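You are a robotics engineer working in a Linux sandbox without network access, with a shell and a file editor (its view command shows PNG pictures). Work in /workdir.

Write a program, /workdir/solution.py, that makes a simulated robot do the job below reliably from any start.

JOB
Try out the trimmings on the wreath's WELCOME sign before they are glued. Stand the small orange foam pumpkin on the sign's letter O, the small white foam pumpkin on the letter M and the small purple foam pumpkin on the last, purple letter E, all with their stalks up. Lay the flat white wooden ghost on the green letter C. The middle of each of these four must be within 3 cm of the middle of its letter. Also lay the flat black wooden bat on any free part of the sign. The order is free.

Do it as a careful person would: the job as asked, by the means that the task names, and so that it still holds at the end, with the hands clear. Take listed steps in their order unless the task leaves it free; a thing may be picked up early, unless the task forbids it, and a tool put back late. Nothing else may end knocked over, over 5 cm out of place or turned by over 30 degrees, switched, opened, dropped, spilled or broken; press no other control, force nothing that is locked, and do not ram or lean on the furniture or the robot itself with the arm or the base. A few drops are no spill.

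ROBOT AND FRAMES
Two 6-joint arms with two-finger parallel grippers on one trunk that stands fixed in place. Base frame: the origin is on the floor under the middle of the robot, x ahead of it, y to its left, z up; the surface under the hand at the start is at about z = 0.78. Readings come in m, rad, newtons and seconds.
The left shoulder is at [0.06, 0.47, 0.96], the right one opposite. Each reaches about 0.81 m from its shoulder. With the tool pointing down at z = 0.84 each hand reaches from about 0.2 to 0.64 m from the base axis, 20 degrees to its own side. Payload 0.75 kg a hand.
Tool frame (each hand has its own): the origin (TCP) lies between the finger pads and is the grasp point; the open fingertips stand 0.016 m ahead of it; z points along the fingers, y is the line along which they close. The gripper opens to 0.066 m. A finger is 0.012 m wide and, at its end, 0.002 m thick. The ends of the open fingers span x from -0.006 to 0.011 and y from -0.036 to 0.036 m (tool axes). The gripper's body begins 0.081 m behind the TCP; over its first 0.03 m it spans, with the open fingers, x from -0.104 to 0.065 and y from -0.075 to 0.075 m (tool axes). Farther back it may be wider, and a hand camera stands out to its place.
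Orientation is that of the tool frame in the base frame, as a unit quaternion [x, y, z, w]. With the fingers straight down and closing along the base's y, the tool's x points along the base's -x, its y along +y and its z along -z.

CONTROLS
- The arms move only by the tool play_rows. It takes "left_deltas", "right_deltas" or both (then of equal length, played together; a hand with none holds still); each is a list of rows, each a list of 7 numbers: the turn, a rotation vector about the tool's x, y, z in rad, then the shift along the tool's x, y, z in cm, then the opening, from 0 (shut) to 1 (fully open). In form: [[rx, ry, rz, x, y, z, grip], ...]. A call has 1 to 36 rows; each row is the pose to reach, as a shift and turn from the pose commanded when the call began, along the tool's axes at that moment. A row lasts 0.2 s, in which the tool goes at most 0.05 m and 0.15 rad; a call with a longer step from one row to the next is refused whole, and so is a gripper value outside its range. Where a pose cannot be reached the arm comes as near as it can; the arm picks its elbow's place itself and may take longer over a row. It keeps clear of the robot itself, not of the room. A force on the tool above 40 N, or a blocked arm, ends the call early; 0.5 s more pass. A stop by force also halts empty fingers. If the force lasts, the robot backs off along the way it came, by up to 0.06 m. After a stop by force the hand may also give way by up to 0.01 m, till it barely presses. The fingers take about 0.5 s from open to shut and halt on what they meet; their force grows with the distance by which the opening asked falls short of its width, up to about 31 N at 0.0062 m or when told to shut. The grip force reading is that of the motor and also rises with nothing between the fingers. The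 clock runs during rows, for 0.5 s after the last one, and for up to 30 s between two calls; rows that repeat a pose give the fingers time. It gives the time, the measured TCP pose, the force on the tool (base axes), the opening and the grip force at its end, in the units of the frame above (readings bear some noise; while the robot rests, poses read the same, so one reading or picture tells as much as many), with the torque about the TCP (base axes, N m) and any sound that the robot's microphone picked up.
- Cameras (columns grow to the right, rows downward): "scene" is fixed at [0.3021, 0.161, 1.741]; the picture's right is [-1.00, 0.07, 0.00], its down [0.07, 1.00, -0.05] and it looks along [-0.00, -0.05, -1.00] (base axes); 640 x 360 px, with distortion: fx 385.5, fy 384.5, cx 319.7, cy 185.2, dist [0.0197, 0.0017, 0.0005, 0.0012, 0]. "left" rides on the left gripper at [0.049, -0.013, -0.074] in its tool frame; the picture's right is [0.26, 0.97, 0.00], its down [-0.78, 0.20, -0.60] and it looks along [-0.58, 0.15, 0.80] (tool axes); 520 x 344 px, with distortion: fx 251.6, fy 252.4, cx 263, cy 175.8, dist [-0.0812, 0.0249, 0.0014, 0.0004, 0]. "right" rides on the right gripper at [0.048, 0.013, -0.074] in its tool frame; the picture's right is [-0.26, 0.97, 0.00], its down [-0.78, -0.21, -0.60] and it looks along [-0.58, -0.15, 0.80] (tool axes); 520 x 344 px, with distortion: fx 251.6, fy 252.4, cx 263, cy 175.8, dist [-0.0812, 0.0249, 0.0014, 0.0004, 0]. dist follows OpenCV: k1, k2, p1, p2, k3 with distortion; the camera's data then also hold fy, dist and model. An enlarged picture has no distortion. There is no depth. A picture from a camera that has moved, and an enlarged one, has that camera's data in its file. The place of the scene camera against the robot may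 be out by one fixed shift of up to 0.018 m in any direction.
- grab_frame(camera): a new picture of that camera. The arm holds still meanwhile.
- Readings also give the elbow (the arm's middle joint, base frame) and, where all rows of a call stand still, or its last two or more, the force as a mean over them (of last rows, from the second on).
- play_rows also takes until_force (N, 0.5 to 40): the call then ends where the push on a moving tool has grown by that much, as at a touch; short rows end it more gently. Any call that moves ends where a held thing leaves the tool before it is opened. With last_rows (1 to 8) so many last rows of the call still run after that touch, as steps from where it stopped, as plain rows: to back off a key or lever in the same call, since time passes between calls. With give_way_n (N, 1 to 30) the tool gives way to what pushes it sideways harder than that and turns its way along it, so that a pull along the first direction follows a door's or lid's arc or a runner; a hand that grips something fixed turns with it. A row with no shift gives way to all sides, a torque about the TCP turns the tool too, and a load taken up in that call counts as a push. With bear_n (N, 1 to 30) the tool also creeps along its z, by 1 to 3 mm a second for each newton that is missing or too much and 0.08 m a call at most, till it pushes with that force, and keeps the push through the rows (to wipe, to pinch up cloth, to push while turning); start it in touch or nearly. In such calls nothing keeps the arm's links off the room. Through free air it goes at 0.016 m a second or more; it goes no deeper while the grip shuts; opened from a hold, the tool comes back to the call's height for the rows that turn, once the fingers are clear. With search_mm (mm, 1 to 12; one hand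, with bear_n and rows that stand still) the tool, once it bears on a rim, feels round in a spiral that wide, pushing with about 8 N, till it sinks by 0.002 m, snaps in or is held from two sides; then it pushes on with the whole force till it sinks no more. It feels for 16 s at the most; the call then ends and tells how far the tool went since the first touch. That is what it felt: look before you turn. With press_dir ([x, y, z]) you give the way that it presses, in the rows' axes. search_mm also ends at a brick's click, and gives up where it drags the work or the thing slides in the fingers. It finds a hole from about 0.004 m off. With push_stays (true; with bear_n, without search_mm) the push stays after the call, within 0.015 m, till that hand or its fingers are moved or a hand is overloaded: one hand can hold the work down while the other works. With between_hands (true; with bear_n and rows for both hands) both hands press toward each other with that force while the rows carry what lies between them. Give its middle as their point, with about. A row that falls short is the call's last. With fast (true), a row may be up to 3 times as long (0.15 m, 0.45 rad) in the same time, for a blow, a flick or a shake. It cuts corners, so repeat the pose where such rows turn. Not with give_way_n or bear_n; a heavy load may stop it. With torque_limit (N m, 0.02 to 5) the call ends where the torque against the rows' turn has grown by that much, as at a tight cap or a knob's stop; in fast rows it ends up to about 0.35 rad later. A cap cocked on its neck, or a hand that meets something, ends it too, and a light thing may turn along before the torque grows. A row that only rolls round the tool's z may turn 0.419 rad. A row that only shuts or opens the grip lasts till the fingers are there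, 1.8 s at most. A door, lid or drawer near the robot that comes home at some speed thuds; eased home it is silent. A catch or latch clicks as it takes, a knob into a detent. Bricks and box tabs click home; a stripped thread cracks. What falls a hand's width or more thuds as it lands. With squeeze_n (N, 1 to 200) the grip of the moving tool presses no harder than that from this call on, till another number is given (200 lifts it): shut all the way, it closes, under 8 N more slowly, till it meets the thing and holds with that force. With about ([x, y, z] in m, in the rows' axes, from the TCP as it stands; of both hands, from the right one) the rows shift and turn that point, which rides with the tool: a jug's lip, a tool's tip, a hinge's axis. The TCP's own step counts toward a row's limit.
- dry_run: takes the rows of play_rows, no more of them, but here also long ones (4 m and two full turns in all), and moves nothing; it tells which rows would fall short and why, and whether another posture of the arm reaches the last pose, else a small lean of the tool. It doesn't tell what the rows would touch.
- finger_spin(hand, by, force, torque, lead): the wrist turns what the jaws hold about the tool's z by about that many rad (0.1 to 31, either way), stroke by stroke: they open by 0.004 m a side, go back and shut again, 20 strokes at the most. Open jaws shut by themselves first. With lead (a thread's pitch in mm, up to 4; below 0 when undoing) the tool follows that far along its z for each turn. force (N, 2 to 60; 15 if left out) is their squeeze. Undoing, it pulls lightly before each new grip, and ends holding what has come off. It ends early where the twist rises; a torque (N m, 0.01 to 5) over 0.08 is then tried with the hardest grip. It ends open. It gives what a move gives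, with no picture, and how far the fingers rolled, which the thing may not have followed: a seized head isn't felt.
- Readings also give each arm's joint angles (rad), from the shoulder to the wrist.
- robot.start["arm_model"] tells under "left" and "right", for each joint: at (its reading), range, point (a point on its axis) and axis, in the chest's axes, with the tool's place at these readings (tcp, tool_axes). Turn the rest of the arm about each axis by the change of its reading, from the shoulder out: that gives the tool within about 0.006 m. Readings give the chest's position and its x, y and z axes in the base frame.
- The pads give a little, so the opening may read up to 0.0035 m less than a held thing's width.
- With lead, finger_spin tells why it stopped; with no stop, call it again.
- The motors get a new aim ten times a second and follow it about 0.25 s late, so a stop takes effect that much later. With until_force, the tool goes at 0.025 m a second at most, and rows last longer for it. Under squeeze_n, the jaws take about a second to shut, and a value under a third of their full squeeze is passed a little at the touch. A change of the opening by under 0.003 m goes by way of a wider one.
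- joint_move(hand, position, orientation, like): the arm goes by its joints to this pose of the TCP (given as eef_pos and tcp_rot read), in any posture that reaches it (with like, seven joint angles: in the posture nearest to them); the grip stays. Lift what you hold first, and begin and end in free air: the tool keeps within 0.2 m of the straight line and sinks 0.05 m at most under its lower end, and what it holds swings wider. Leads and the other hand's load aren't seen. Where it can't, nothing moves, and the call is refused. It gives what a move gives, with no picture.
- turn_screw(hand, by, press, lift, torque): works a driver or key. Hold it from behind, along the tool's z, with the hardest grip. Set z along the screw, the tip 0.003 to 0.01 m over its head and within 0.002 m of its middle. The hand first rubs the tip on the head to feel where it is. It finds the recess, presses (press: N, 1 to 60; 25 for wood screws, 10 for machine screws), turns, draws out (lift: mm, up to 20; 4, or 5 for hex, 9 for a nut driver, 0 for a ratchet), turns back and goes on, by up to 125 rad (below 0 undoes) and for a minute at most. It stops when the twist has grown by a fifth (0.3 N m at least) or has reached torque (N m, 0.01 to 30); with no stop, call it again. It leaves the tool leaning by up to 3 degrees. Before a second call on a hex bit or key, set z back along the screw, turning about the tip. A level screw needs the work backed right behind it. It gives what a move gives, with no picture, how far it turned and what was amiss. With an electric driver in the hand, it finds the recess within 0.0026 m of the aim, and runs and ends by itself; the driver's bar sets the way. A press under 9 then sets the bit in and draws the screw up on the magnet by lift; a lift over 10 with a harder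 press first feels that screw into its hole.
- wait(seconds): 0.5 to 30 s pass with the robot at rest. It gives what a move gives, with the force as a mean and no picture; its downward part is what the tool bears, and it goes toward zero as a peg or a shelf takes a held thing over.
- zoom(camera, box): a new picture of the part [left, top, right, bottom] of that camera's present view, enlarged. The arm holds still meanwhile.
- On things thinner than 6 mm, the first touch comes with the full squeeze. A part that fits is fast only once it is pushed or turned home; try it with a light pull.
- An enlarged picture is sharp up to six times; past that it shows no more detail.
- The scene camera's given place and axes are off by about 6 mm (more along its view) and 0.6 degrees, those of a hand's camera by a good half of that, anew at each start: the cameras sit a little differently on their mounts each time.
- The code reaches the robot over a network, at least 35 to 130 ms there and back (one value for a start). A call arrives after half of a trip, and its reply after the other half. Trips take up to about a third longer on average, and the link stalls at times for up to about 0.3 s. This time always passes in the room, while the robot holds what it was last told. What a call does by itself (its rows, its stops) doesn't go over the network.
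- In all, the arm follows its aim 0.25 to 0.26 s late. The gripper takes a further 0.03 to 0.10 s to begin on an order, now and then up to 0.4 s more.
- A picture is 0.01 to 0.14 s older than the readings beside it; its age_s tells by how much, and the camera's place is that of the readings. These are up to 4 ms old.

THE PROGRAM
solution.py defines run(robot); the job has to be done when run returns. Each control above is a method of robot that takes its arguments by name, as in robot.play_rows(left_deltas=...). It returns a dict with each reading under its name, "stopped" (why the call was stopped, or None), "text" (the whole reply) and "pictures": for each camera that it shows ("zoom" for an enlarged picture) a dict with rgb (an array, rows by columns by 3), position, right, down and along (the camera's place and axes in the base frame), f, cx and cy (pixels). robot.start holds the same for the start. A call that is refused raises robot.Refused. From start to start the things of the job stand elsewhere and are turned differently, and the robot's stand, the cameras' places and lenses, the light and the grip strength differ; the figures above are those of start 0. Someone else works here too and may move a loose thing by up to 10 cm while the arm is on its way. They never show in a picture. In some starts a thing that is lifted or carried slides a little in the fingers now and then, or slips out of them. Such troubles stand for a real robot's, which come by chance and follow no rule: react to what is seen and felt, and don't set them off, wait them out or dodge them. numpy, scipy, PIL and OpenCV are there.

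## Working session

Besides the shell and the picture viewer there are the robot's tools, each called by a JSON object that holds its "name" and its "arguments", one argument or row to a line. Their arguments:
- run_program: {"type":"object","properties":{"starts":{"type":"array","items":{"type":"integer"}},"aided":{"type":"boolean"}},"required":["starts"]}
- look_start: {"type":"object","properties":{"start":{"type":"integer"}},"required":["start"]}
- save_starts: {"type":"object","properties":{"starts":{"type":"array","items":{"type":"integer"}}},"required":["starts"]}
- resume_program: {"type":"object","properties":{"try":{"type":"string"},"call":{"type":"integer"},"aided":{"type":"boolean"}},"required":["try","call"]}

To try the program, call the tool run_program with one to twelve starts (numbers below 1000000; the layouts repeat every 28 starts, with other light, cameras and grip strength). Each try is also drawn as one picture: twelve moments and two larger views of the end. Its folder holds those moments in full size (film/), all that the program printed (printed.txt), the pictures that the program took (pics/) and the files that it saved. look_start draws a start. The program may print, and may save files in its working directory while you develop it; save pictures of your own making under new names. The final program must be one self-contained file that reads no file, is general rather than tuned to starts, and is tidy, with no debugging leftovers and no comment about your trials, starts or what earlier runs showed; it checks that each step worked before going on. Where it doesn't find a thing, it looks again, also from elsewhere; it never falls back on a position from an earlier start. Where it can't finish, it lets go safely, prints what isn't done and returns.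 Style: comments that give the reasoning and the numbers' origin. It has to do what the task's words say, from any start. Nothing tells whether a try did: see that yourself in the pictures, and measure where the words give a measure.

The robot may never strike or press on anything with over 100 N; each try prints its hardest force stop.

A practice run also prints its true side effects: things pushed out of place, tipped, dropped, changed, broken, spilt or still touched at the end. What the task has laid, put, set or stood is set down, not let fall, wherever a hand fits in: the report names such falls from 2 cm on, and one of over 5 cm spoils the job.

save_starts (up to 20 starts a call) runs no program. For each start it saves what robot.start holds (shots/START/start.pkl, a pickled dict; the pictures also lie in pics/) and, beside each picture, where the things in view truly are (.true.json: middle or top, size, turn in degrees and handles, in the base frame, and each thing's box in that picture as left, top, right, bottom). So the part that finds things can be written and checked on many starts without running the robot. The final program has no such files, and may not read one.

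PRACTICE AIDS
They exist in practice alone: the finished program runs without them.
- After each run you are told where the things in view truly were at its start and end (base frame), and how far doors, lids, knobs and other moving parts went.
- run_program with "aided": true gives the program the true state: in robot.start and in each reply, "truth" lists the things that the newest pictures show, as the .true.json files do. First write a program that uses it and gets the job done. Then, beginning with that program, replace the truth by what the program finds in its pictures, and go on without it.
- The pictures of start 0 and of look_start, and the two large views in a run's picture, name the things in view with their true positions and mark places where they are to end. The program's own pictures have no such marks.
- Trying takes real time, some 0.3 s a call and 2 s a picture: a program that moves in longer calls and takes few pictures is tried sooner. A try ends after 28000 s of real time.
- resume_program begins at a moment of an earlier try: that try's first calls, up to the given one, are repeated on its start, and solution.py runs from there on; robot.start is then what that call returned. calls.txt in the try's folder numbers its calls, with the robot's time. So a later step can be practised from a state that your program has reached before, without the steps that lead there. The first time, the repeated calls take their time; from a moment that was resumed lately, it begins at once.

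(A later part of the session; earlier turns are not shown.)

```bash
cd /workdir; cat dev/p1_see.py
```

```text
"""Set three foam pumpkins, a wooden ghost and a wooden bat on the WELCOME sign.

The work goes in rounds. With both arms parked the scene camera surveys the table;
one trimming that is not in its place is then fetched, and the next survey checks
the result. So a missed grip, a slip or a thing moved by someone else only costs
another round.

All places are kept as the scene camera sees them. Each arm is fitted to that frame
by matching its hand camera's pictures to the survey, which takes out the errors of
the camera mounts and of the joint readings together. Units are m, rad and N.
"""
from dataclasses import dataclass, replace
from itertools import product

import cv2
import numpy as np
from scipy.optimize import least_squares
from scipy.spatial.transform import Rotation

DEG = np.pi / 180


def symmetric(right_half_mm):
    """A closed outline in metres from its right half in millimetres."""
    half = np.array(right_half_mm) / 1000
    return np.vstack([half, half[::-1] * [-1, 1]])


def turned(points, yaw):
    c, s = np.cos(yaw), np.sin(yaw)
    return np.asarray(points) @ np.array([[c, s], [-s, c]])


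def wrapped(angle):
    return (angle + np.pi) % (2 * np.pi) - np.pi


def length(vectors):
    return np.linalg.norm(vectors, axis=-1)


# ---------------------------------------------------------------------------
# The things. Sizes and outlines are measured on enlarged views from above.
# ---------------------------------------------------------------------------

TABLE = 0.78
SIGN_FACE = TABLE + 0.004       # 3 mm board, one edge resting on the 2 mm cutting mat
WORK_AREA = np.array([[0.14, -0.66], [0.74, 0.66]])     # what the two hands can reach

SIGN_HALF = np.array([0.230, 0.075])    # of its shortest plank; own x runs from W to E
# The seven pennants of W, E, L, C, O, M, E hang from a sagging string.
LETTERS = np.array([(0.0645 * k, 0.001 + 0.0015 * k * k) for k in range(-3, 4)])
PENNANT = symmetric([(28, 42), (28, -28), (0, -51)])
PENNANTS = [at + turned(PENNANT, 0.03 * (k - 3)) for k, at in enumerate(LETTERS)]
# How each pennant differs from the brown board in green, red/green and blue/green.
ORANGE, CREAM, PURPLE, GREEN = (1, 1, -1), (1, -1, 0), (1, 0, 1), (1, -1, -1)
PENNANT_TINTS = np.array([ORANGE, CREAM, PURPLE, GREEN, ORANGE, CREAM, PURPLE])

PLY = 0.003                     # thickness of ghost and bat
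OUTLINES = {
    "ghost": symmetric([(0, 32), (9, 30), (16, 20), (17, 6), (26, 8), (28, 2), (19, -8),
                        (22, -31), (13, -26), (7, -32), (0, -27.5)]),
    "bat": symmetric([(2, 12), (6, 17.5), (7, 7), (14, 7.5), (20, 18.5), (31, 14.5),
                      (40, 4.5), (42, -10.5), (34, -5), (26.5, -5), (20, -13.5),
                      (14, -8), (7, -10), (0, -18.5)]),
}
CIRCLE = np.array([turned([1, 0], angle) for angle in np.arange(0, 360, 15) * DEG])
PUMPKIN_RADIUS = 0.025
PUMPKIN_MIDDLE = 0.018          # height of its widest girth, half that of its body
STALK_FOOT, STALK_TOP, STALK_RADIUS = 0.035, 0.049, 0.004
PUMPKINS = ("purple pumpkin", "white pumpkin", "orange pumpkin")

LETTER_OF = {"ghost": 3, "orange pumpkin": 4, "white pumpkin": 5, "purple pumpkin": 6}
# Unless something is in the way, the ghost goes on while the sign is bare, then the
# pumpkins from the end inward, so that each has one tall neighbour at most. The bat comes
# last, as the free part of the sign also serves to pass things from hand to hand.
TRIMMINGS = ("ghost", *PUMPKINS, "bat")


@dataclass
class Thing:
    """Something that lies or stands level on a floor: the table or the sign."""
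    name: str
    xy: np.ndarray
    yaw: float
    floor: float
    score: float
    upright: bool

    def to_world(self, points):
        return self.xy + turned(points, self.yaw)

    def to_own(self, points):
        return turned(points - self.xy, -self.yaw)

    def rim(self):
        return self.to_world(OUTLINES.get(self.name, PUMPKIN_RADIUS * CIRCLE))

    def inset(self, points):
        """How far points lie inside its edge, or its box if it is flat; negative outside."""
        if self.name in PUMPKINS:
            return PUMPKIN_RADIUS - length(points - self.xy)
        half = SIGN_HALF if self.name == "sign" else OUTLINES[self.name].max(axis=0)
        return (half - np.abs(self.to_own(points))).min(axis=-1)


# ---------------------------------------------------------------------------
# Seeing
# ---------------------------------------------------------------------------

@dataclass
class View:
    """A picture with its lens, its camera's pose and a mask of the usable pixels."""
    rgb: np.ndarray
    lens: np.ndarray
    dist: np.ndarray
    position: np.ndarray
    axes: np.ndarray
    usable: np.ndarray

    @classmethod
    def of(cls, picture):
        lens = np.array([[picture["f"], 0, picture["cx"]],
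                         [0, picture.get("fy", picture["f"]), picture["cy"]], [0, 0, 1.0]])
        axes = np.array([picture["right"], picture["down"], picture["along"]]).T
        return cls(picture["rgb"], lens, np.array(picture.get("dist", np.zeros(5)), float),
                   np.array(picture["position"]), Rotation.from_matrix(axes).as_matrix(),
                   np.ones(picture["rgb"].shape[:2], np.uint8))

    def project(self, points):
        local = (points - self.position) @ self.axes
        depth = np.maximum(local[..., 2], 0.3 * length(local))  # keeps the rear out of view
        x, y = local[..., 0] / depth, local[..., 1] / depth
        k1, k2, p1, p2, k3 = self.dist
        r = x * x + y * y
        gain = 1 + r * (k1 + r * (k2 + r * k3))
        bent = np.stack([x * gain + 2 * p1 * x * y + p2 * (r + 2 * x * x),
                         y * gain + 2 * p2 * x * y + p1 * (r + 2 * y * y)], axis=-1)
        return bent * np.diag(self.lens)[:2] + self.lens[:2, 2]

    def cast(self, points, z):
        """Where the rays through these points meet the level plane at height z."""
        rays = points - self.position
        return (self.position + rays * ((z - self.position[2]) / rays[:, 2])[:, None])[:, :2]

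    def from_above(self, xy, z):
        """The picture laid on a grid of places at height z, and where it is valid."""
        pixels = self.project(lifted(xy, z)).astype(np.float32)
        image = cv2.remap(self.rgb, pixels, None, cv2.INTER_LINEAR,
                          borderMode=cv2.BORDER_REPLICATE)
        return image.astype(np.float32), cv2.remap(self.usable, pixels, None, cv2.INTER_NEAREST)


def lifted(xy, z):
    return np.concatenate([xy, np.broadcast_to(z, xy.shape[:-1])[..., None]], axis=-1)


def grid(area, step):
    (x0, y0), (x1, y1) = area
    return np.stack(np.meshgrid(np.arange(x0, x1, step), np.arange(y0, y1, step)), axis=-1)


def around(xy, reach):
    return np.array([xy - reach, xy + reach])


def blurred(image, sigma):
    return cv2.GaussianBlur(image, (0, 0), sigma)


def stencil(outline, step, reach=None):
    """A filled outline as a kernel whose middle is the outline's origin."""
    size = 2 * int((reach or np.abs(outline).max()) / step + 2) + 1
    fine = np.zeros((4 * size, 4 * size), np.uint8)
    cv2.fillPoly(fine, [np.round(4 * outline / step + 2 * size - 0.5).astype(np.int32)], 255)
    return cv2.resize(fine, (size, size), interpolation=cv2.INTER_AREA).astype(np.float32) / 255


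def summed(field, kernel):
    return cv2.filter2D(field.astype(np.float32), -1, kernel, borderType=cv2.BORDER_CONSTANT)


def girth(outline):
    return length(outline - np.roll(outline, 1, axis=0)).sum()


def log_colours(view, xy, z):
    """Red, green and blue as logarithms, so that edges look alike in any light."""
    image, valid = view.from_above(xy, z)
    # The 12 grey levels keep the grain of black parts from counting as colour.
    return np.log(blurred(image, 1.0) + 12).transpose(2, 0, 1), valid


def inflow(channel, valid, faint):
    """A field whose sum inside an outline, over the outline's length, is the share of
    the outline along which the channel rises inward (Gauss's theorem). Slopes below
    `faint` count less, all stronger ones alike, so glare and shade matter little."""
    dy, dx = np.gradient(channel)
    weight = valid / np.sqrt(dx * dx + dy * dy + faint ** 2)
    return -np.gradient(dx * weight, axis=1) - np.gradient(dy * weight, axis=0)


def sign_scores(view, xy, step, yaws):
    (red, green, blue), valid = log_colours(view, xy, SIGN_FACE)
    fields = [inflow(channel, valid, 0.015) for channel in (green, red - green, blue - green)]
    total = np.abs(PENNANT_TINTS).sum() * girth(PENNANT) / step
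    for yaw in yaws:
        shapes = np.array([stencil(turned(p, yaw), step, SIGN_HALF[0]) for p in PENNANTS])
        kernels = np.tensordot(PENNANT_TINTS.T, shapes, 1).astype(np.float32)
        yield sum(summed(field, kernel) for field, kernel in zip(fields, kernels)) / total


def flat_scores(view, name, floor, xy, step, yaws):
    """In blue the ghost is lighter, in red the bat is darker, than wood, sign or mat."""
    (red, _, blue), valid = log_colours(view, xy, floor + PLY)
    field = inflow(blue if name == "ghost" else -red, valid, 0.03)
    outline = OUTLINES[name]
    for yaw in yaws:
        yield summed(field, stencil(turned(outline, yaw), step)) * step / girth(outline)


def silhouette(view, xy, floor, rings):
    """The outline of a stack of (radius, height) rings at xy, as this view casts it
    on the level of a pumpkin's middle."""
    points = np.vstack([lifted(xy + radius * CIRCLE, floor + z) for radius, z in rings])
    flat = view.cast(points, floor + PUMPKIN_MIDDLE) - xy
    return cv2.convexHull(flat.astype(np.float32))[:, 0]


def pumpkin_cues(view, name, floor, xy, step):
    """Three maps from 0 to 1: a round rim, the right colour in it, a stalk on top."""
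    colours, valid = log_colours(view, xy, floor + PUMPKIN_MIDDLE)
    red, green, blue = colours
    middle = xy.mean(axis=(0, 1))
    # The grooves between the ribs make the rim 1 mm smaller on average.
    outline = silhouette(view, middle, floor,
                         [((PUMPKIN_RADIUS - 0.001) * np.cos(a), PUMPKIN_MIDDLE * (1 + np.sin(a)))
                          for a in np.arange(-75, 76, 15) * DEG])
    body = stencil(outline, step, 0.05)
    stalk, collar = (stencil(silhouette(view, middle, floor, [(r, STALK_FOOT), (r, STALK_TOP)]),
                             step, 0.05) for r in (STALK_RADIUS, 3 * STALK_RADIUS))

    def mean(field, kernel):
        return summed(field * valid, kernel) / kernel.sum()

    # The rim may be lighter or darker than the ground, so edge directions are compared
    # by their doubled angles, as squares of complex numbers.
    slopes = [dx + 1j * dy for dy, dx in map(np.gradient, (green, 3 * (red - blue)))]
    edges = valid * sum(s * s for s in slopes) / (sum(abs(s) ** 2 for s in slopes) + 0.02 ** 2)
    dy, dx = np.gradient(blurred(body, 0.7))
    normals = (dx + 1j * dy) ** 2 / (np.hypot(dx, dy) + 1e-6)
    rim = (summed(edges.real, normals.real) + summed(edges.imag, normals.imag)) / abs(normals).sum()

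    # Log ratios: bare wood has red/green near 0.3 and green/blue near 0.4; orange foam
    # has twice that, purple foam more blue than green, white foam nearly no tint.
    if name == "orange pumpkin":
        match = np.minimum(red - green - 0.35, green - blue - 0.45)
    elif name == "purple pumpkin":
        match = np.minimum(red - green - 0.1, blue - green - 0.3)
    else:
        match = np.minimum(0.6 - np.ptp(colours, axis=0), green - np.log(70))
    colour = mean(np.clip(match / 0.2, 0, 1), body)

    dark = np.clip(mean(colours.max(axis=0), collar - stalk) - mean(colours.max(axis=0), stalk), 0, 1)
    # The stalk is bent, and may stand 4 mm off the middle to any side.
    slack = 2 * round(0.004 / step) + 1
    return rim, colour, cv2.dilate(dark, cv2.getStructuringElement(cv2.MORPH_ELLIPSE, (slack, slack)))


def matches(view, name, floor, area, step, yaws, count=1, radius=np.inf):
    """The best places for a thing within `radius` of the area's middle."""
    xy = grid(area, step)
    upright = np.ones(xy.shape[:2], bool)
    if name == "sign":
        scores = np.array(list(sign_scores(view, xy, step, yaws)))
    elif name in OUTLINES:
        scores = np.array(list(flat_scores(view, name, floor, xy, step, yaws)))
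    else:
        rim, colour, stalk = pumpkin_cues(view, name, floor, xy, step)
        # Glare and the stalk may cover 40 % of the colour; under 30 % of it is no match.
        scores = ((rim + 0.5 * np.minimum(stalk, 0.5)) * np.clip(colour / 0.3 - 1, 0, 1))[None]
        upright = stalk > 0.1           # even against purple foam a stalk is darker than that
    scores[:, length(xy - area.mean(axis=0)) > radius] = -1
    for _ in range(count):
        k, row, col = np.unravel_index(scores.argmax(), scores.shape)
        yield Thing(name, xy[row, col], yaws[k], floor, scores[k, row, col], upright[row, col])
        scores[:, length(xy - xy[row, col]) < 0.02] = -1


def find_sign(view, area, radius=np.inf):
    """A coarse search and a fine one. Print that is not the sign scores under 0.25."""
    rough, = matches(view, "sign", TABLE, area, 0.003, np.arange(-180, 180, 2) * DEG, 1, radius)
    sign, = matches(view, "sign", TABLE, around(rough.xy, 0.25), 0.0012,
                    rough.yaw + np.linspace(-1.6, 1.6, 9) * DEG, radius=0.012)
    debug("find", view, "sign", area, {}, [sign])
    return sign if sign.score > 0.25 else None


def candidates(view, name, area, sign, expected):
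    """The six best matches in the area and the best at the expected place, each refined."""
    yaws = np.arange(-180, 180, 8) * DEG
    roughs = list(matches(view, name, TABLE, area, 0.002, yaws, count=6))
    if expected is not None:
        roughs += matches(view, name, TABLE, around(expected, 0.07), 0.002, yaws, radius=0.012)
    for rough in roughs:
        floor = SIGN_FACE if sign.inset(rough.xy) > 0 else TABLE
        yield from matches(view, name, floor, around(rough.xy, 0.06), 0.0008,
                           rough.yaw + np.linspace(-6, 6, 9) * DEG, radius=0.012)


def table_edge(view, sign):
    """The x of the table's near edge: the last step up in brightness before the sign, as
    floor and robot are much darker than the table's top."""
    xy = grid([(WORK_AREA[0, 0], -0.3), (sign.xy[0] - 0.1, 0.4)], 0.001)
    (red, _, _), _ = log_colours(view, xy, TABLE)
    steps = np.median(red[:, 6:] - red[:, :-6], axis=0)
    return xy[0, :-6, 0][steps > 0.2].max(initial=WORK_AREA[0, 0])


def detail(image):
    return blurred(image, 1.0) - blurred(image, 4.0)


def sign_patch(view, sign, spot):
    """The pattern round a spot in the sign's own frame, as a unit vector."""
    image, valid = view.from_above(sign.to_world(grid(around(spot, 0.024), 0.0015)), SIGN_FACE)
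    pattern = (detail(np.log(image + 12)) * valid[..., None]).ravel()
    return pattern / (length(pattern) + 1e-6)


def matched_patches(view, survey, sign, half, search):
    """Pairs of points: where this view puts a patch of the table, and where the survey
    has it. Patch size and search range are in mm."""
    height = view.position[2] - TABLE
    reach = min(1.7 * height, 0.33)     # beyond 60 degrees of slant the view is too coarse
    xy = grid(around(view.position[:2], reach + search / 1000), 0.001)
    on_sign = sign.inset(xy) > -0.005
    z = np.where(on_sign, SIGN_FACE, TABLE + 0.002)     # what else has a pattern is the mat
    (seen, valid), (mapped, _) = view.from_above(xy, z), survey.from_above(xy, z)
    seen, mapped = detail(seen), detail(mapped)
    valid[length(xy - view.position[:2]) > reach] = 0
    valid = cv2.erode(valid, np.ones((2 * half + 3, 2 * half + 3)))
    if search > 12:                     # the mat's grid repeats every 25 mm
        valid[~on_sign] = 0
    here, shifts, wide = [], [], half + search
    for row, col in np.argwhere(valid[::12, ::12]) * 12:
        patch = seen[row - half:row + half + 1, col - half:col + half + 1]
        if patch.std() < 3:
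            continue
        fit = cv2.matchTemplate(mapped[row - wide:row + wide + 1, col - wide:col + wide + 1],
                                patch, cv2.TM_CCOEFF_NORMED)
        v, u = np.unravel_index(fit.argmax(), fit.shape)
        if fit[v, u] > 0.55 and 0 < v < fit.shape[0] - 1 and 0 < u < fit.shape[1] - 1:
            du, dv = ((c - a) / (4 * b - 2 * a - 2 * c + 1e-9)      # a parabola's top
                      for a, b, c in (fit[v, u - 1:u + 2], fit[v - 1:v + 2, u]))
            here.append([*xy[row, col], z[row, col]])
            shifts.append([u + du - search, v + dv - search, 0])
    here = np.reshape(here, (-1, 3))
    return here, here + np.reshape(shifts, (-1, 3)) / 1000


def registered(view, survey, sign):
    """A hand camera's view with the pose at which it agrees with the survey, or None."""
    def moved(change):
        return replace(view, position=view.position + change[:3],
                       axes=Rotation.from_rotvec(change[3:]).as_matrix() @ view.axes)

    def misfit(change):
        other = moved(change)
        points = other.position + (here - view.position) @ view.axes @ other.axes.T
        gaps = other.cast(points, there[:, 2]) - there[:, :2]
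        return np.r_[gaps.ravel() / noise, change[:3] / 0.03, change[3:] / 0.1]

    for half, search, noise in ((20, 60, 0.003), (16, 10, 0.001), (14, 5, 0.0006), (14, 3, 0.0006)):
        here, there = matched_patches(view, survey, sign, half, search)
        if len(here) < 8:
            return None
        shifts = there - here
        alike = length(shifts[:, None] - shifts) < 0.010
        largest = alike[alike.sum(axis=1).argmax()]
        here, there = here[largest], there[largest]
        fit = least_squares(misfit, np.zeros(6), loss="soft_l1", x_scale=0.01)
        view = moved(fit.x)
    good = length(fit.fun[:-6].reshape(-1, 2)) * noise < 0.001
    debug("reg", good.sum(), len(good))
    return view if good.sum() >= 60 and good.mean() > 0.6 else None
```

```bash
cd /workdir; cat dev/p2_arm.py
```

```text
# ---------------------------------------------------------------------------
# The arms. An "aim" is [x, y, z, yaw, lean] of the TCP in the survey's frame: the
# fingers point down, leaning forward toward the heading `yaw`, and close level.
# ---------------------------------------------------------------------------

FULL_OPENING = 0.066
TIP_CORNER = np.array([0.0085, 0.0, 0.016])     # a fingertip's corner on the camera's side
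HAND_LENGTH = 0.200             # from wrist to TCP in the arm model
FULL_STRETCH = 0.607            # from shoulder to wrist, likewise
JOINTS = [0, 1, 3, 4, 5, 6]     # the third of the seven readings is a fixed joint
TRAVEL_HEIGHT = TABLE + 0.13    # the fingertips pass 6 cm above the stalks

# What calibration may adjust, with the error to expect in each: the joints' zeros,
# the shoulder's sag per metre of reach, shift and scale of the survey's frame, and
# shift and turn of the hand camera on its mount.
ZEROS, SAG, SHIFT, SCALE = slice(0, 6), 6, slice(7, 10), 10
MOUNT_SHIFT, MOUNT_TURN = slice(11, 14), slice(14, 17)
SPREAD = np.r_[[0.02] * 3, [0.05] * 3, 0.02, [0.02] * 3, 0.012, [0.004] * 3, [0.006] * 3]


class Setback(Exception):
    """A step did not work out; the next round starts from a fresh look."""


def tool_axes(yaw, lean):
    return Rotation.from_euler("ZY", [yaw, np.pi - lean]).as_matrix()


def pose_gap(goal, pose):
    return np.r_[goal[0] - pose[0], Rotation.from_matrix(goal[1] @ pose[1].T).as_rotvec()]


class Arm:
    def __init__(self, robot, side):
        self.robot, self.side, self.reading = robot, side, robot.start
        self.outward = 1 if side == "left" else -1
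        self.model = {key: np.array(value) for key, value in robot.start["arm_model"][side].items()}
        self.chest = np.array(robot.start["chest position"])
        self.errors = np.zeros(len(SPREAD))
        self.command = np.array(self.read("eef_pos")), Rotation.from_quat(self.read("tcp_rot")).as_matrix()
        self.command_known = False
        self.opening = FULL_OPENING
        # Friction leaves each joint behind its command, the shoulder by over a centimetre
        # at the hand. The lead it needs is learnt for both ways of moving.
        self.leads = np.array([[-3, -32, -5, -5, -15, -5], [3, 12, 12, 5, -6, 5]]) / 1000
        self.rising = np.zeros(6, int)
        camera, (tcp, axes) = View.of(robot.start["pictures"][side]), self.command
        self.mount = axes.T @ (camera.position - tcp), axes.T @ camera.axes
        self.beside_fingers = camera.usable

    def read(self, name):
        return self.reading[f"{self.side}_{name}"]

    def joints(self):
        return np.array(self.read("joint angles"))[JOINTS]

    def chain(self, joints):
        """TCP, tool axes and Jacobian by the robot's own model."""
        turn, shift, hinges = np.eye(3), self.chest, []
        for k, angle in zip(JOINTS, joints):
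            axis, point = self.model["axis"][k], self.model["point"][k]
            hinges.append((turn @ axis, turn @ point + shift))
            step = cv2.Rodrigues(axis * (angle - self.model["at"][k]))[0]
            turn, shift = turn @ step, shift + turn @ (point - step @ point)
        tcp = turn @ self.model["tcp"] + shift
        axes, points = np.array(hinges).transpose(1, 0, 2)
        return tcp, turn @ self.model["tool_axes"].T, np.c_[np.cross(axes, tcp - points), axes].T

    def tool_pose(self, joints, errors):
        """Where the tool truly is, in the survey's frame, at these joint readings."""
        joints = joints + errors[ZEROS]
        joints[1] += errors[SAG] * (length((self.chain(joints)[0] - self.model["point"][1])[:2]) - 0.45)
        tcp, axes, _ = self.chain(joints)
        return self.in_survey(tcp, errors), axes

    @staticmethod
    def in_survey(point, errors):
        return point + errors[SHIFT] + errors[SCALE] * (point - [0.4, 0, TABLE])

    def camera_pose(self, joints, errors):
        tcp, axes = self.tool_pose(joints, errors)
        return (tcp + axes @ (self.mount[0] + errors[MOUNT_SHIFT]),
                axes @ cv2.Rodrigues(errors[MOUNT_TURN])[0] @ self.mount[1])

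    def shoulder(self):
        return self.in_survey(self.chest + self.model["point"][1], self.errors)

    def heading(self, xy):
        """The yaw that points straight away from the shoulder."""
        away = xy - self.shoulder()[:2]
        return np.arctan2(away[..., 1], away[..., 0])

    def aim_at(self, tcp, yaw, lean):
        """An aim whose yaw is within half a turn of the heading, as the wrist's roll is."""
        heading = self.heading(tcp[:2])
        return np.r_[tcp, heading + wrapped(yaw - heading), lean]

    def aim(self):
        """Where the hand is now."""
        tcp, axes = self.tool_pose(self.joints(), self.errors)
        return self.aim_at(tcp, np.arctan2(-axes[0, 1], axes[1, 1]), np.arcsin(-axes[2, 0]))

    def within_reach(self, aim):
        """The aim, drawn in toward the shoulder if the arm would be fully stretched."""
        wrist = aim[:3] - HAND_LENGTH * tool_axes(*aim[3:])[:, 2] - self.shoulder()
        allowed = np.sqrt((FULL_STRETCH - 0.008) ** 2 - wrist[2] ** 2)
        return aim - np.r_[wrist[:2] * max(0, 1 - allowed / length(wrist[:2])), 0, 0, 0]

    def joints_for(self, aim, joints):
        goal = aim[:3], tool_axes(*aim[3:])
        for _ in range(5):
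            gap = pose_gap(goal, self.tool_pose(joints, self.errors))
            jacobian = self.chain(joints)[2]
            joints = joints + np.linalg.solve(jacobian.T @ jacobian + 1e-5 * np.eye(6), jacobian.T @ gap)
        return joints

    def call(self, control, **arguments):
        try:
            self.reading = control(**arguments)
        except self.robot.Refused as refusal:
            raise Setback(str(refusal)) from refusal

    def play(self, poses, **options):
        """Command these poses, one a row."""
        for first in range(0, len(poses), 36):
            batch, (tcp, axes) = poses[first:first + 36], self.command
            rows = [np.r_[Rotation.from_matrix(axes.T @ turn).as_rotvec(),
                          100 * axes.T @ (place - tcp), self.opening / FULL_OPENING].tolist()
                    for place, turn in batch]
            self.call(self.robot.play_rows, **{f"{self.side}_deltas": rows}, **options)
            self.command = batch[-1]
            stopped, text = self.reading["stopped"], self.reading["text"]
            if stopped or "out of reach" in text or "commanded pose is now" in text:
                self.command, self.command_known = self.chain(self.joints())[:2], False
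                raise Setback(stopped or "the hand did not get there")

    def move(self, *aims, speed=0.15):
        """Go along straight lines through the aims, slowing down toward the last."""
        corners = np.array([self.aim(), *aims])
        legs = np.diff(corners, axis=0)
        # In rows of 0.2 s. Of a row's 0.15 rad, 0.04 are left for changes of the lead.
        marks = np.r_[0, np.cumsum(np.maximum(length(legs[:, :3]) / (0.2 * speed), length(legs[:, 3:]) / 0.11))]
        to_go = np.r_[0, 0, 0.1, 0.4, np.arange(1, marks[-1])]
        joints = turning_point = self.joints()
        rising, poses = self.rising.copy(), []
        for mark in marks[-1] - to_go[to_go <= marks[-1]][::-1]:
            aim = np.array([np.interp(mark, marks, column) for column in corners.T])
            joints = self.joints_for(self.within_reach(aim), joints)
            under_way = np.abs(joints - turning_point) > 0.002
            rising[under_way] = (joints > turning_point)[under_way]
            turning_point = np.where(under_way, joints, turning_point)
            lead = self.leads[rising, range(6)]
            if not poses:               # take up the friction first, so all joints start together
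                poses = self.steps(self.command, self.chain(self.joints() + lead)[:2])
            poses += self.steps(poses[-1], self.chain(joints + lead)[:2])
        self.play(poses)
        self.rising, self.last_lead = rising, joints + lead - self.joints()
        debug("move", self, aims[-1])

    @staticmethod
    def steps(start, end):
        """The way between two poses in as many steps as the rows' limits ask for."""
        gap = pose_gap(end, start)
        count = int(max(length(gap[:3]) / 0.048, length(gap[3:]) / 0.145)) + 1
        return [(start[0] + part[:3], cv2.Rodrigues(part[3:])[0] @ start[1])
                for part in np.outer(np.arange(1, count + 1) / count, gap)]

    def go(self, *aims, within=0.01, speed=0.15):
        """Move through free air, learning the joints' leads, till the last aim is met."""
        for _ in range(4):
            self.move(*aims, speed=speed)
            self.leads[self.rising, range(6)] = np.clip(self.last_lead, -0.06, 0.06)
            aims = aims[-1:]
            if length((self.within_reach(aims[0]) - self.aim())[:3]) < within:
                return

    def nudge(self, rise):
        self.play([(self.command[0] + [0, 0, rise], self.command[1])] * 2)
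        debug("nudge", self, rise)

    def touch_down(self, lowest):
        """Sink in small steps till the floor stops the hand, and then barely bear on it."""
        # The shoulder gives way by a radian for 450 N m, so the hand is stiffer near it.
        give = length(self.aim()[:2] - self.shoulder()[:2]) ** 2 / 450
        step = np.clip(6 * give, 0.001, 0.003)
        while self.aim()[2] > lowest:
            before = self.read("eef_pos")[2]
            self.nudge(-step)
            if before - self.read("eef_pos")[2] < step / 3:
                break
        # Friction keeps the push up; the hand would lift off at a reading of -9 N.
        self.nudge(np.clip(self.read("contact_force")[2] + 3, 0, 30) * give)

    def grip(self, opening, **options):
        self.opening = opening
        self.play([self.command] * 4, **options)

    def park(self):
        """Rise, and swing out to the side, clear of the scene camera's view."""
        here = self.aim()
        if here[2] < TRAVEL_HEIGHT:
            self.go(np.r_[here[:2], TRAVEL_HEIGHT + 0.02, here[3:]], within=0.03)
        if not self.command_known:
            # Rows count from the commanded pose, which no reading tells; this sets it.
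            tcp, axes = self.chain(self.joints())[:2]
            self.call(self.robot.joint_move, hand=self.side, position=tcp.tolist(),
                      orientation=Rotation.from_matrix(axes).as_quat().tolist(),
                      like=list(self.read("joint angles")))
            self.command, self.command_known = (tcp, axes), True
        self.opening = FULL_OPENING
        if not self.parked():
            side = self.outward
            self.move(self.gate(), np.array([0.22, 0.70 * side, 1.0, 45 * DEG * side, 0]))

    def parked(self):
        return abs(self.read("eef_pos")[1]) > 0.65 and self.read("eef_pos")[0] < 0.28

    def gate(self):
        """An aim in front of the shoulder, by which the hand leaves and enters its park."""
        return np.array([0.35, 0.50 * self.outward, 0.98, 0, 0])

    def travel(self, aim, within):
        """Bring the empty hand to an aim from above."""
        here = self.aim()
        risen = np.r_[here[:2], max(here[2], TRAVEL_HEIGHT), here[3:]]
        above = np.r_[aim[:2], max(aim[2] + 0.02, TRAVEL_HEIGHT), aim[3:]]
        self.go(self.gate() if self.parked() else risen, above, aim, within=within)

    def look(self):
        picture = self.robot.grab_frame(camera=self.side)["pictures"][self.side]
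        position, axes = self.camera_pose(self.joints(), self.errors)
        return replace(View.of(picture), position=position, axes=axes, usable=self.beside_fingers)

    def tip_pixels(self, view, errors, nudge=0.0):
        """Where the open fingertips' corners belong in the hand camera's picture."""
        corners = np.array([TIP_CORNER + [nudge, side * (FULL_OPENING / 2 - nudge), nudge / 2] for side in (-1, 1)])
        return replace(view, position=self.mount[0] + errors[MOUNT_SHIFT],
                       axes=cv2.Rodrigues(errors[MOUNT_TURN])[0] @ self.mount[1]).project(corners)

    def find_fingers(self, views):
        """Mask the open fingers, which are black in every view; give their corners' pixels."""
        dark = np.max([blurred(view.rgb.max(axis=2), 0.7) for view in views], axis=0) < 80
        _, labels, stats, _ = cv2.connectedComponentsWithStats(dark.astype(np.uint8))
        fingers = dark & (stats[:, cv2.CC_STAT_AREA] > 2000)[labels]
        self.beside_fingers = 1 - cv2.dilate(fingers.astype(np.uint8), np.ones((7, 7)))
        pixels, nominal = np.argwhere(fingers)[:, ::-1], np.zeros(len(SPREAD))
        corners = []
        for guess, beyond in zip(self.tip_pixels(views[0], nominal), self.tip_pixels(views[0], nominal, 0.001)):
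            near = pixels[length(pixels - guess) < 50]
            corners.append(near[(near @ (beyond - guess)).argmax()] if len(near) else guess)
        return np.array(corners)

    def calibrate(self, survey, sign):
        """Look at the sign in several postures and fit the arm's errors to those views."""
        along = sorted((sign.to_world([u, 0]) for u in (-0.17, -0.06, 0.06, 0.17)),
                       key=lambda xy: length(xy - self.shoulder()[:2]))
        start = View.of(self.robot.start["pictures"][self.side])
        sightings = []
        # Each posture: the spot looked at, the yaw off the heading, and the lean.
        for postures in (((0, 0, 0), (0, -55, 0), (2, 0, 20), (1, 60, 0)),
                         ((1, 30, 15), (1, -30, 0), (0, 25, 10))):
            shots = []
            for spot, off, lean in postures:
                yaw = self.heading(along[spot]) + off * DEG * self.outward
                back = turned([0.03 + 0.15 * np.sin(lean * DEG), 0], yaw)
                self.travel(np.r_[along[spot] - back, TRAVEL_HEIGHT, yaw, lean * DEG], within=0.05)
                shots.append((self.joints(), self.look()))
            tips = self.find_fingers([start] + [view for _, view in shots])
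            for joints, view in shots:
                view = registered(replace(view, usable=self.beside_fingers), survey, sign)
                if view:
                    sightings.append((joints, (view.position, view.axes)))

            def misfit(errors):
                # Backlash leaves about 1 mm and 4 mrad in each view; a corner is good to a pixel.
                gaps = [pose_gap(pose, self.camera_pose(joints, errors)) / np.repeat([0.001, 0.004], 3)
                        for joints, pose in sightings]
                return np.r_[np.ravel(gaps), (self.tip_pixels(start, errors) - tips).ravel(), errors / SPREAD]

            fit = least_squares(misfit, self.errors, loss="soft_l1", f_scale=2, x_scale=SPREAD)
            self.errors = fit.x
            debug("cal", self, fit, len(sightings))
            if (np.abs(fit.fun[:6 * len(sightings)]).reshape(-1, 6).max(axis=1) < 3).sum() >= 4:
                return
        if len(sightings) < 2:
            raise Setback(f"the {self.side} hand's pictures do not match the survey")
```

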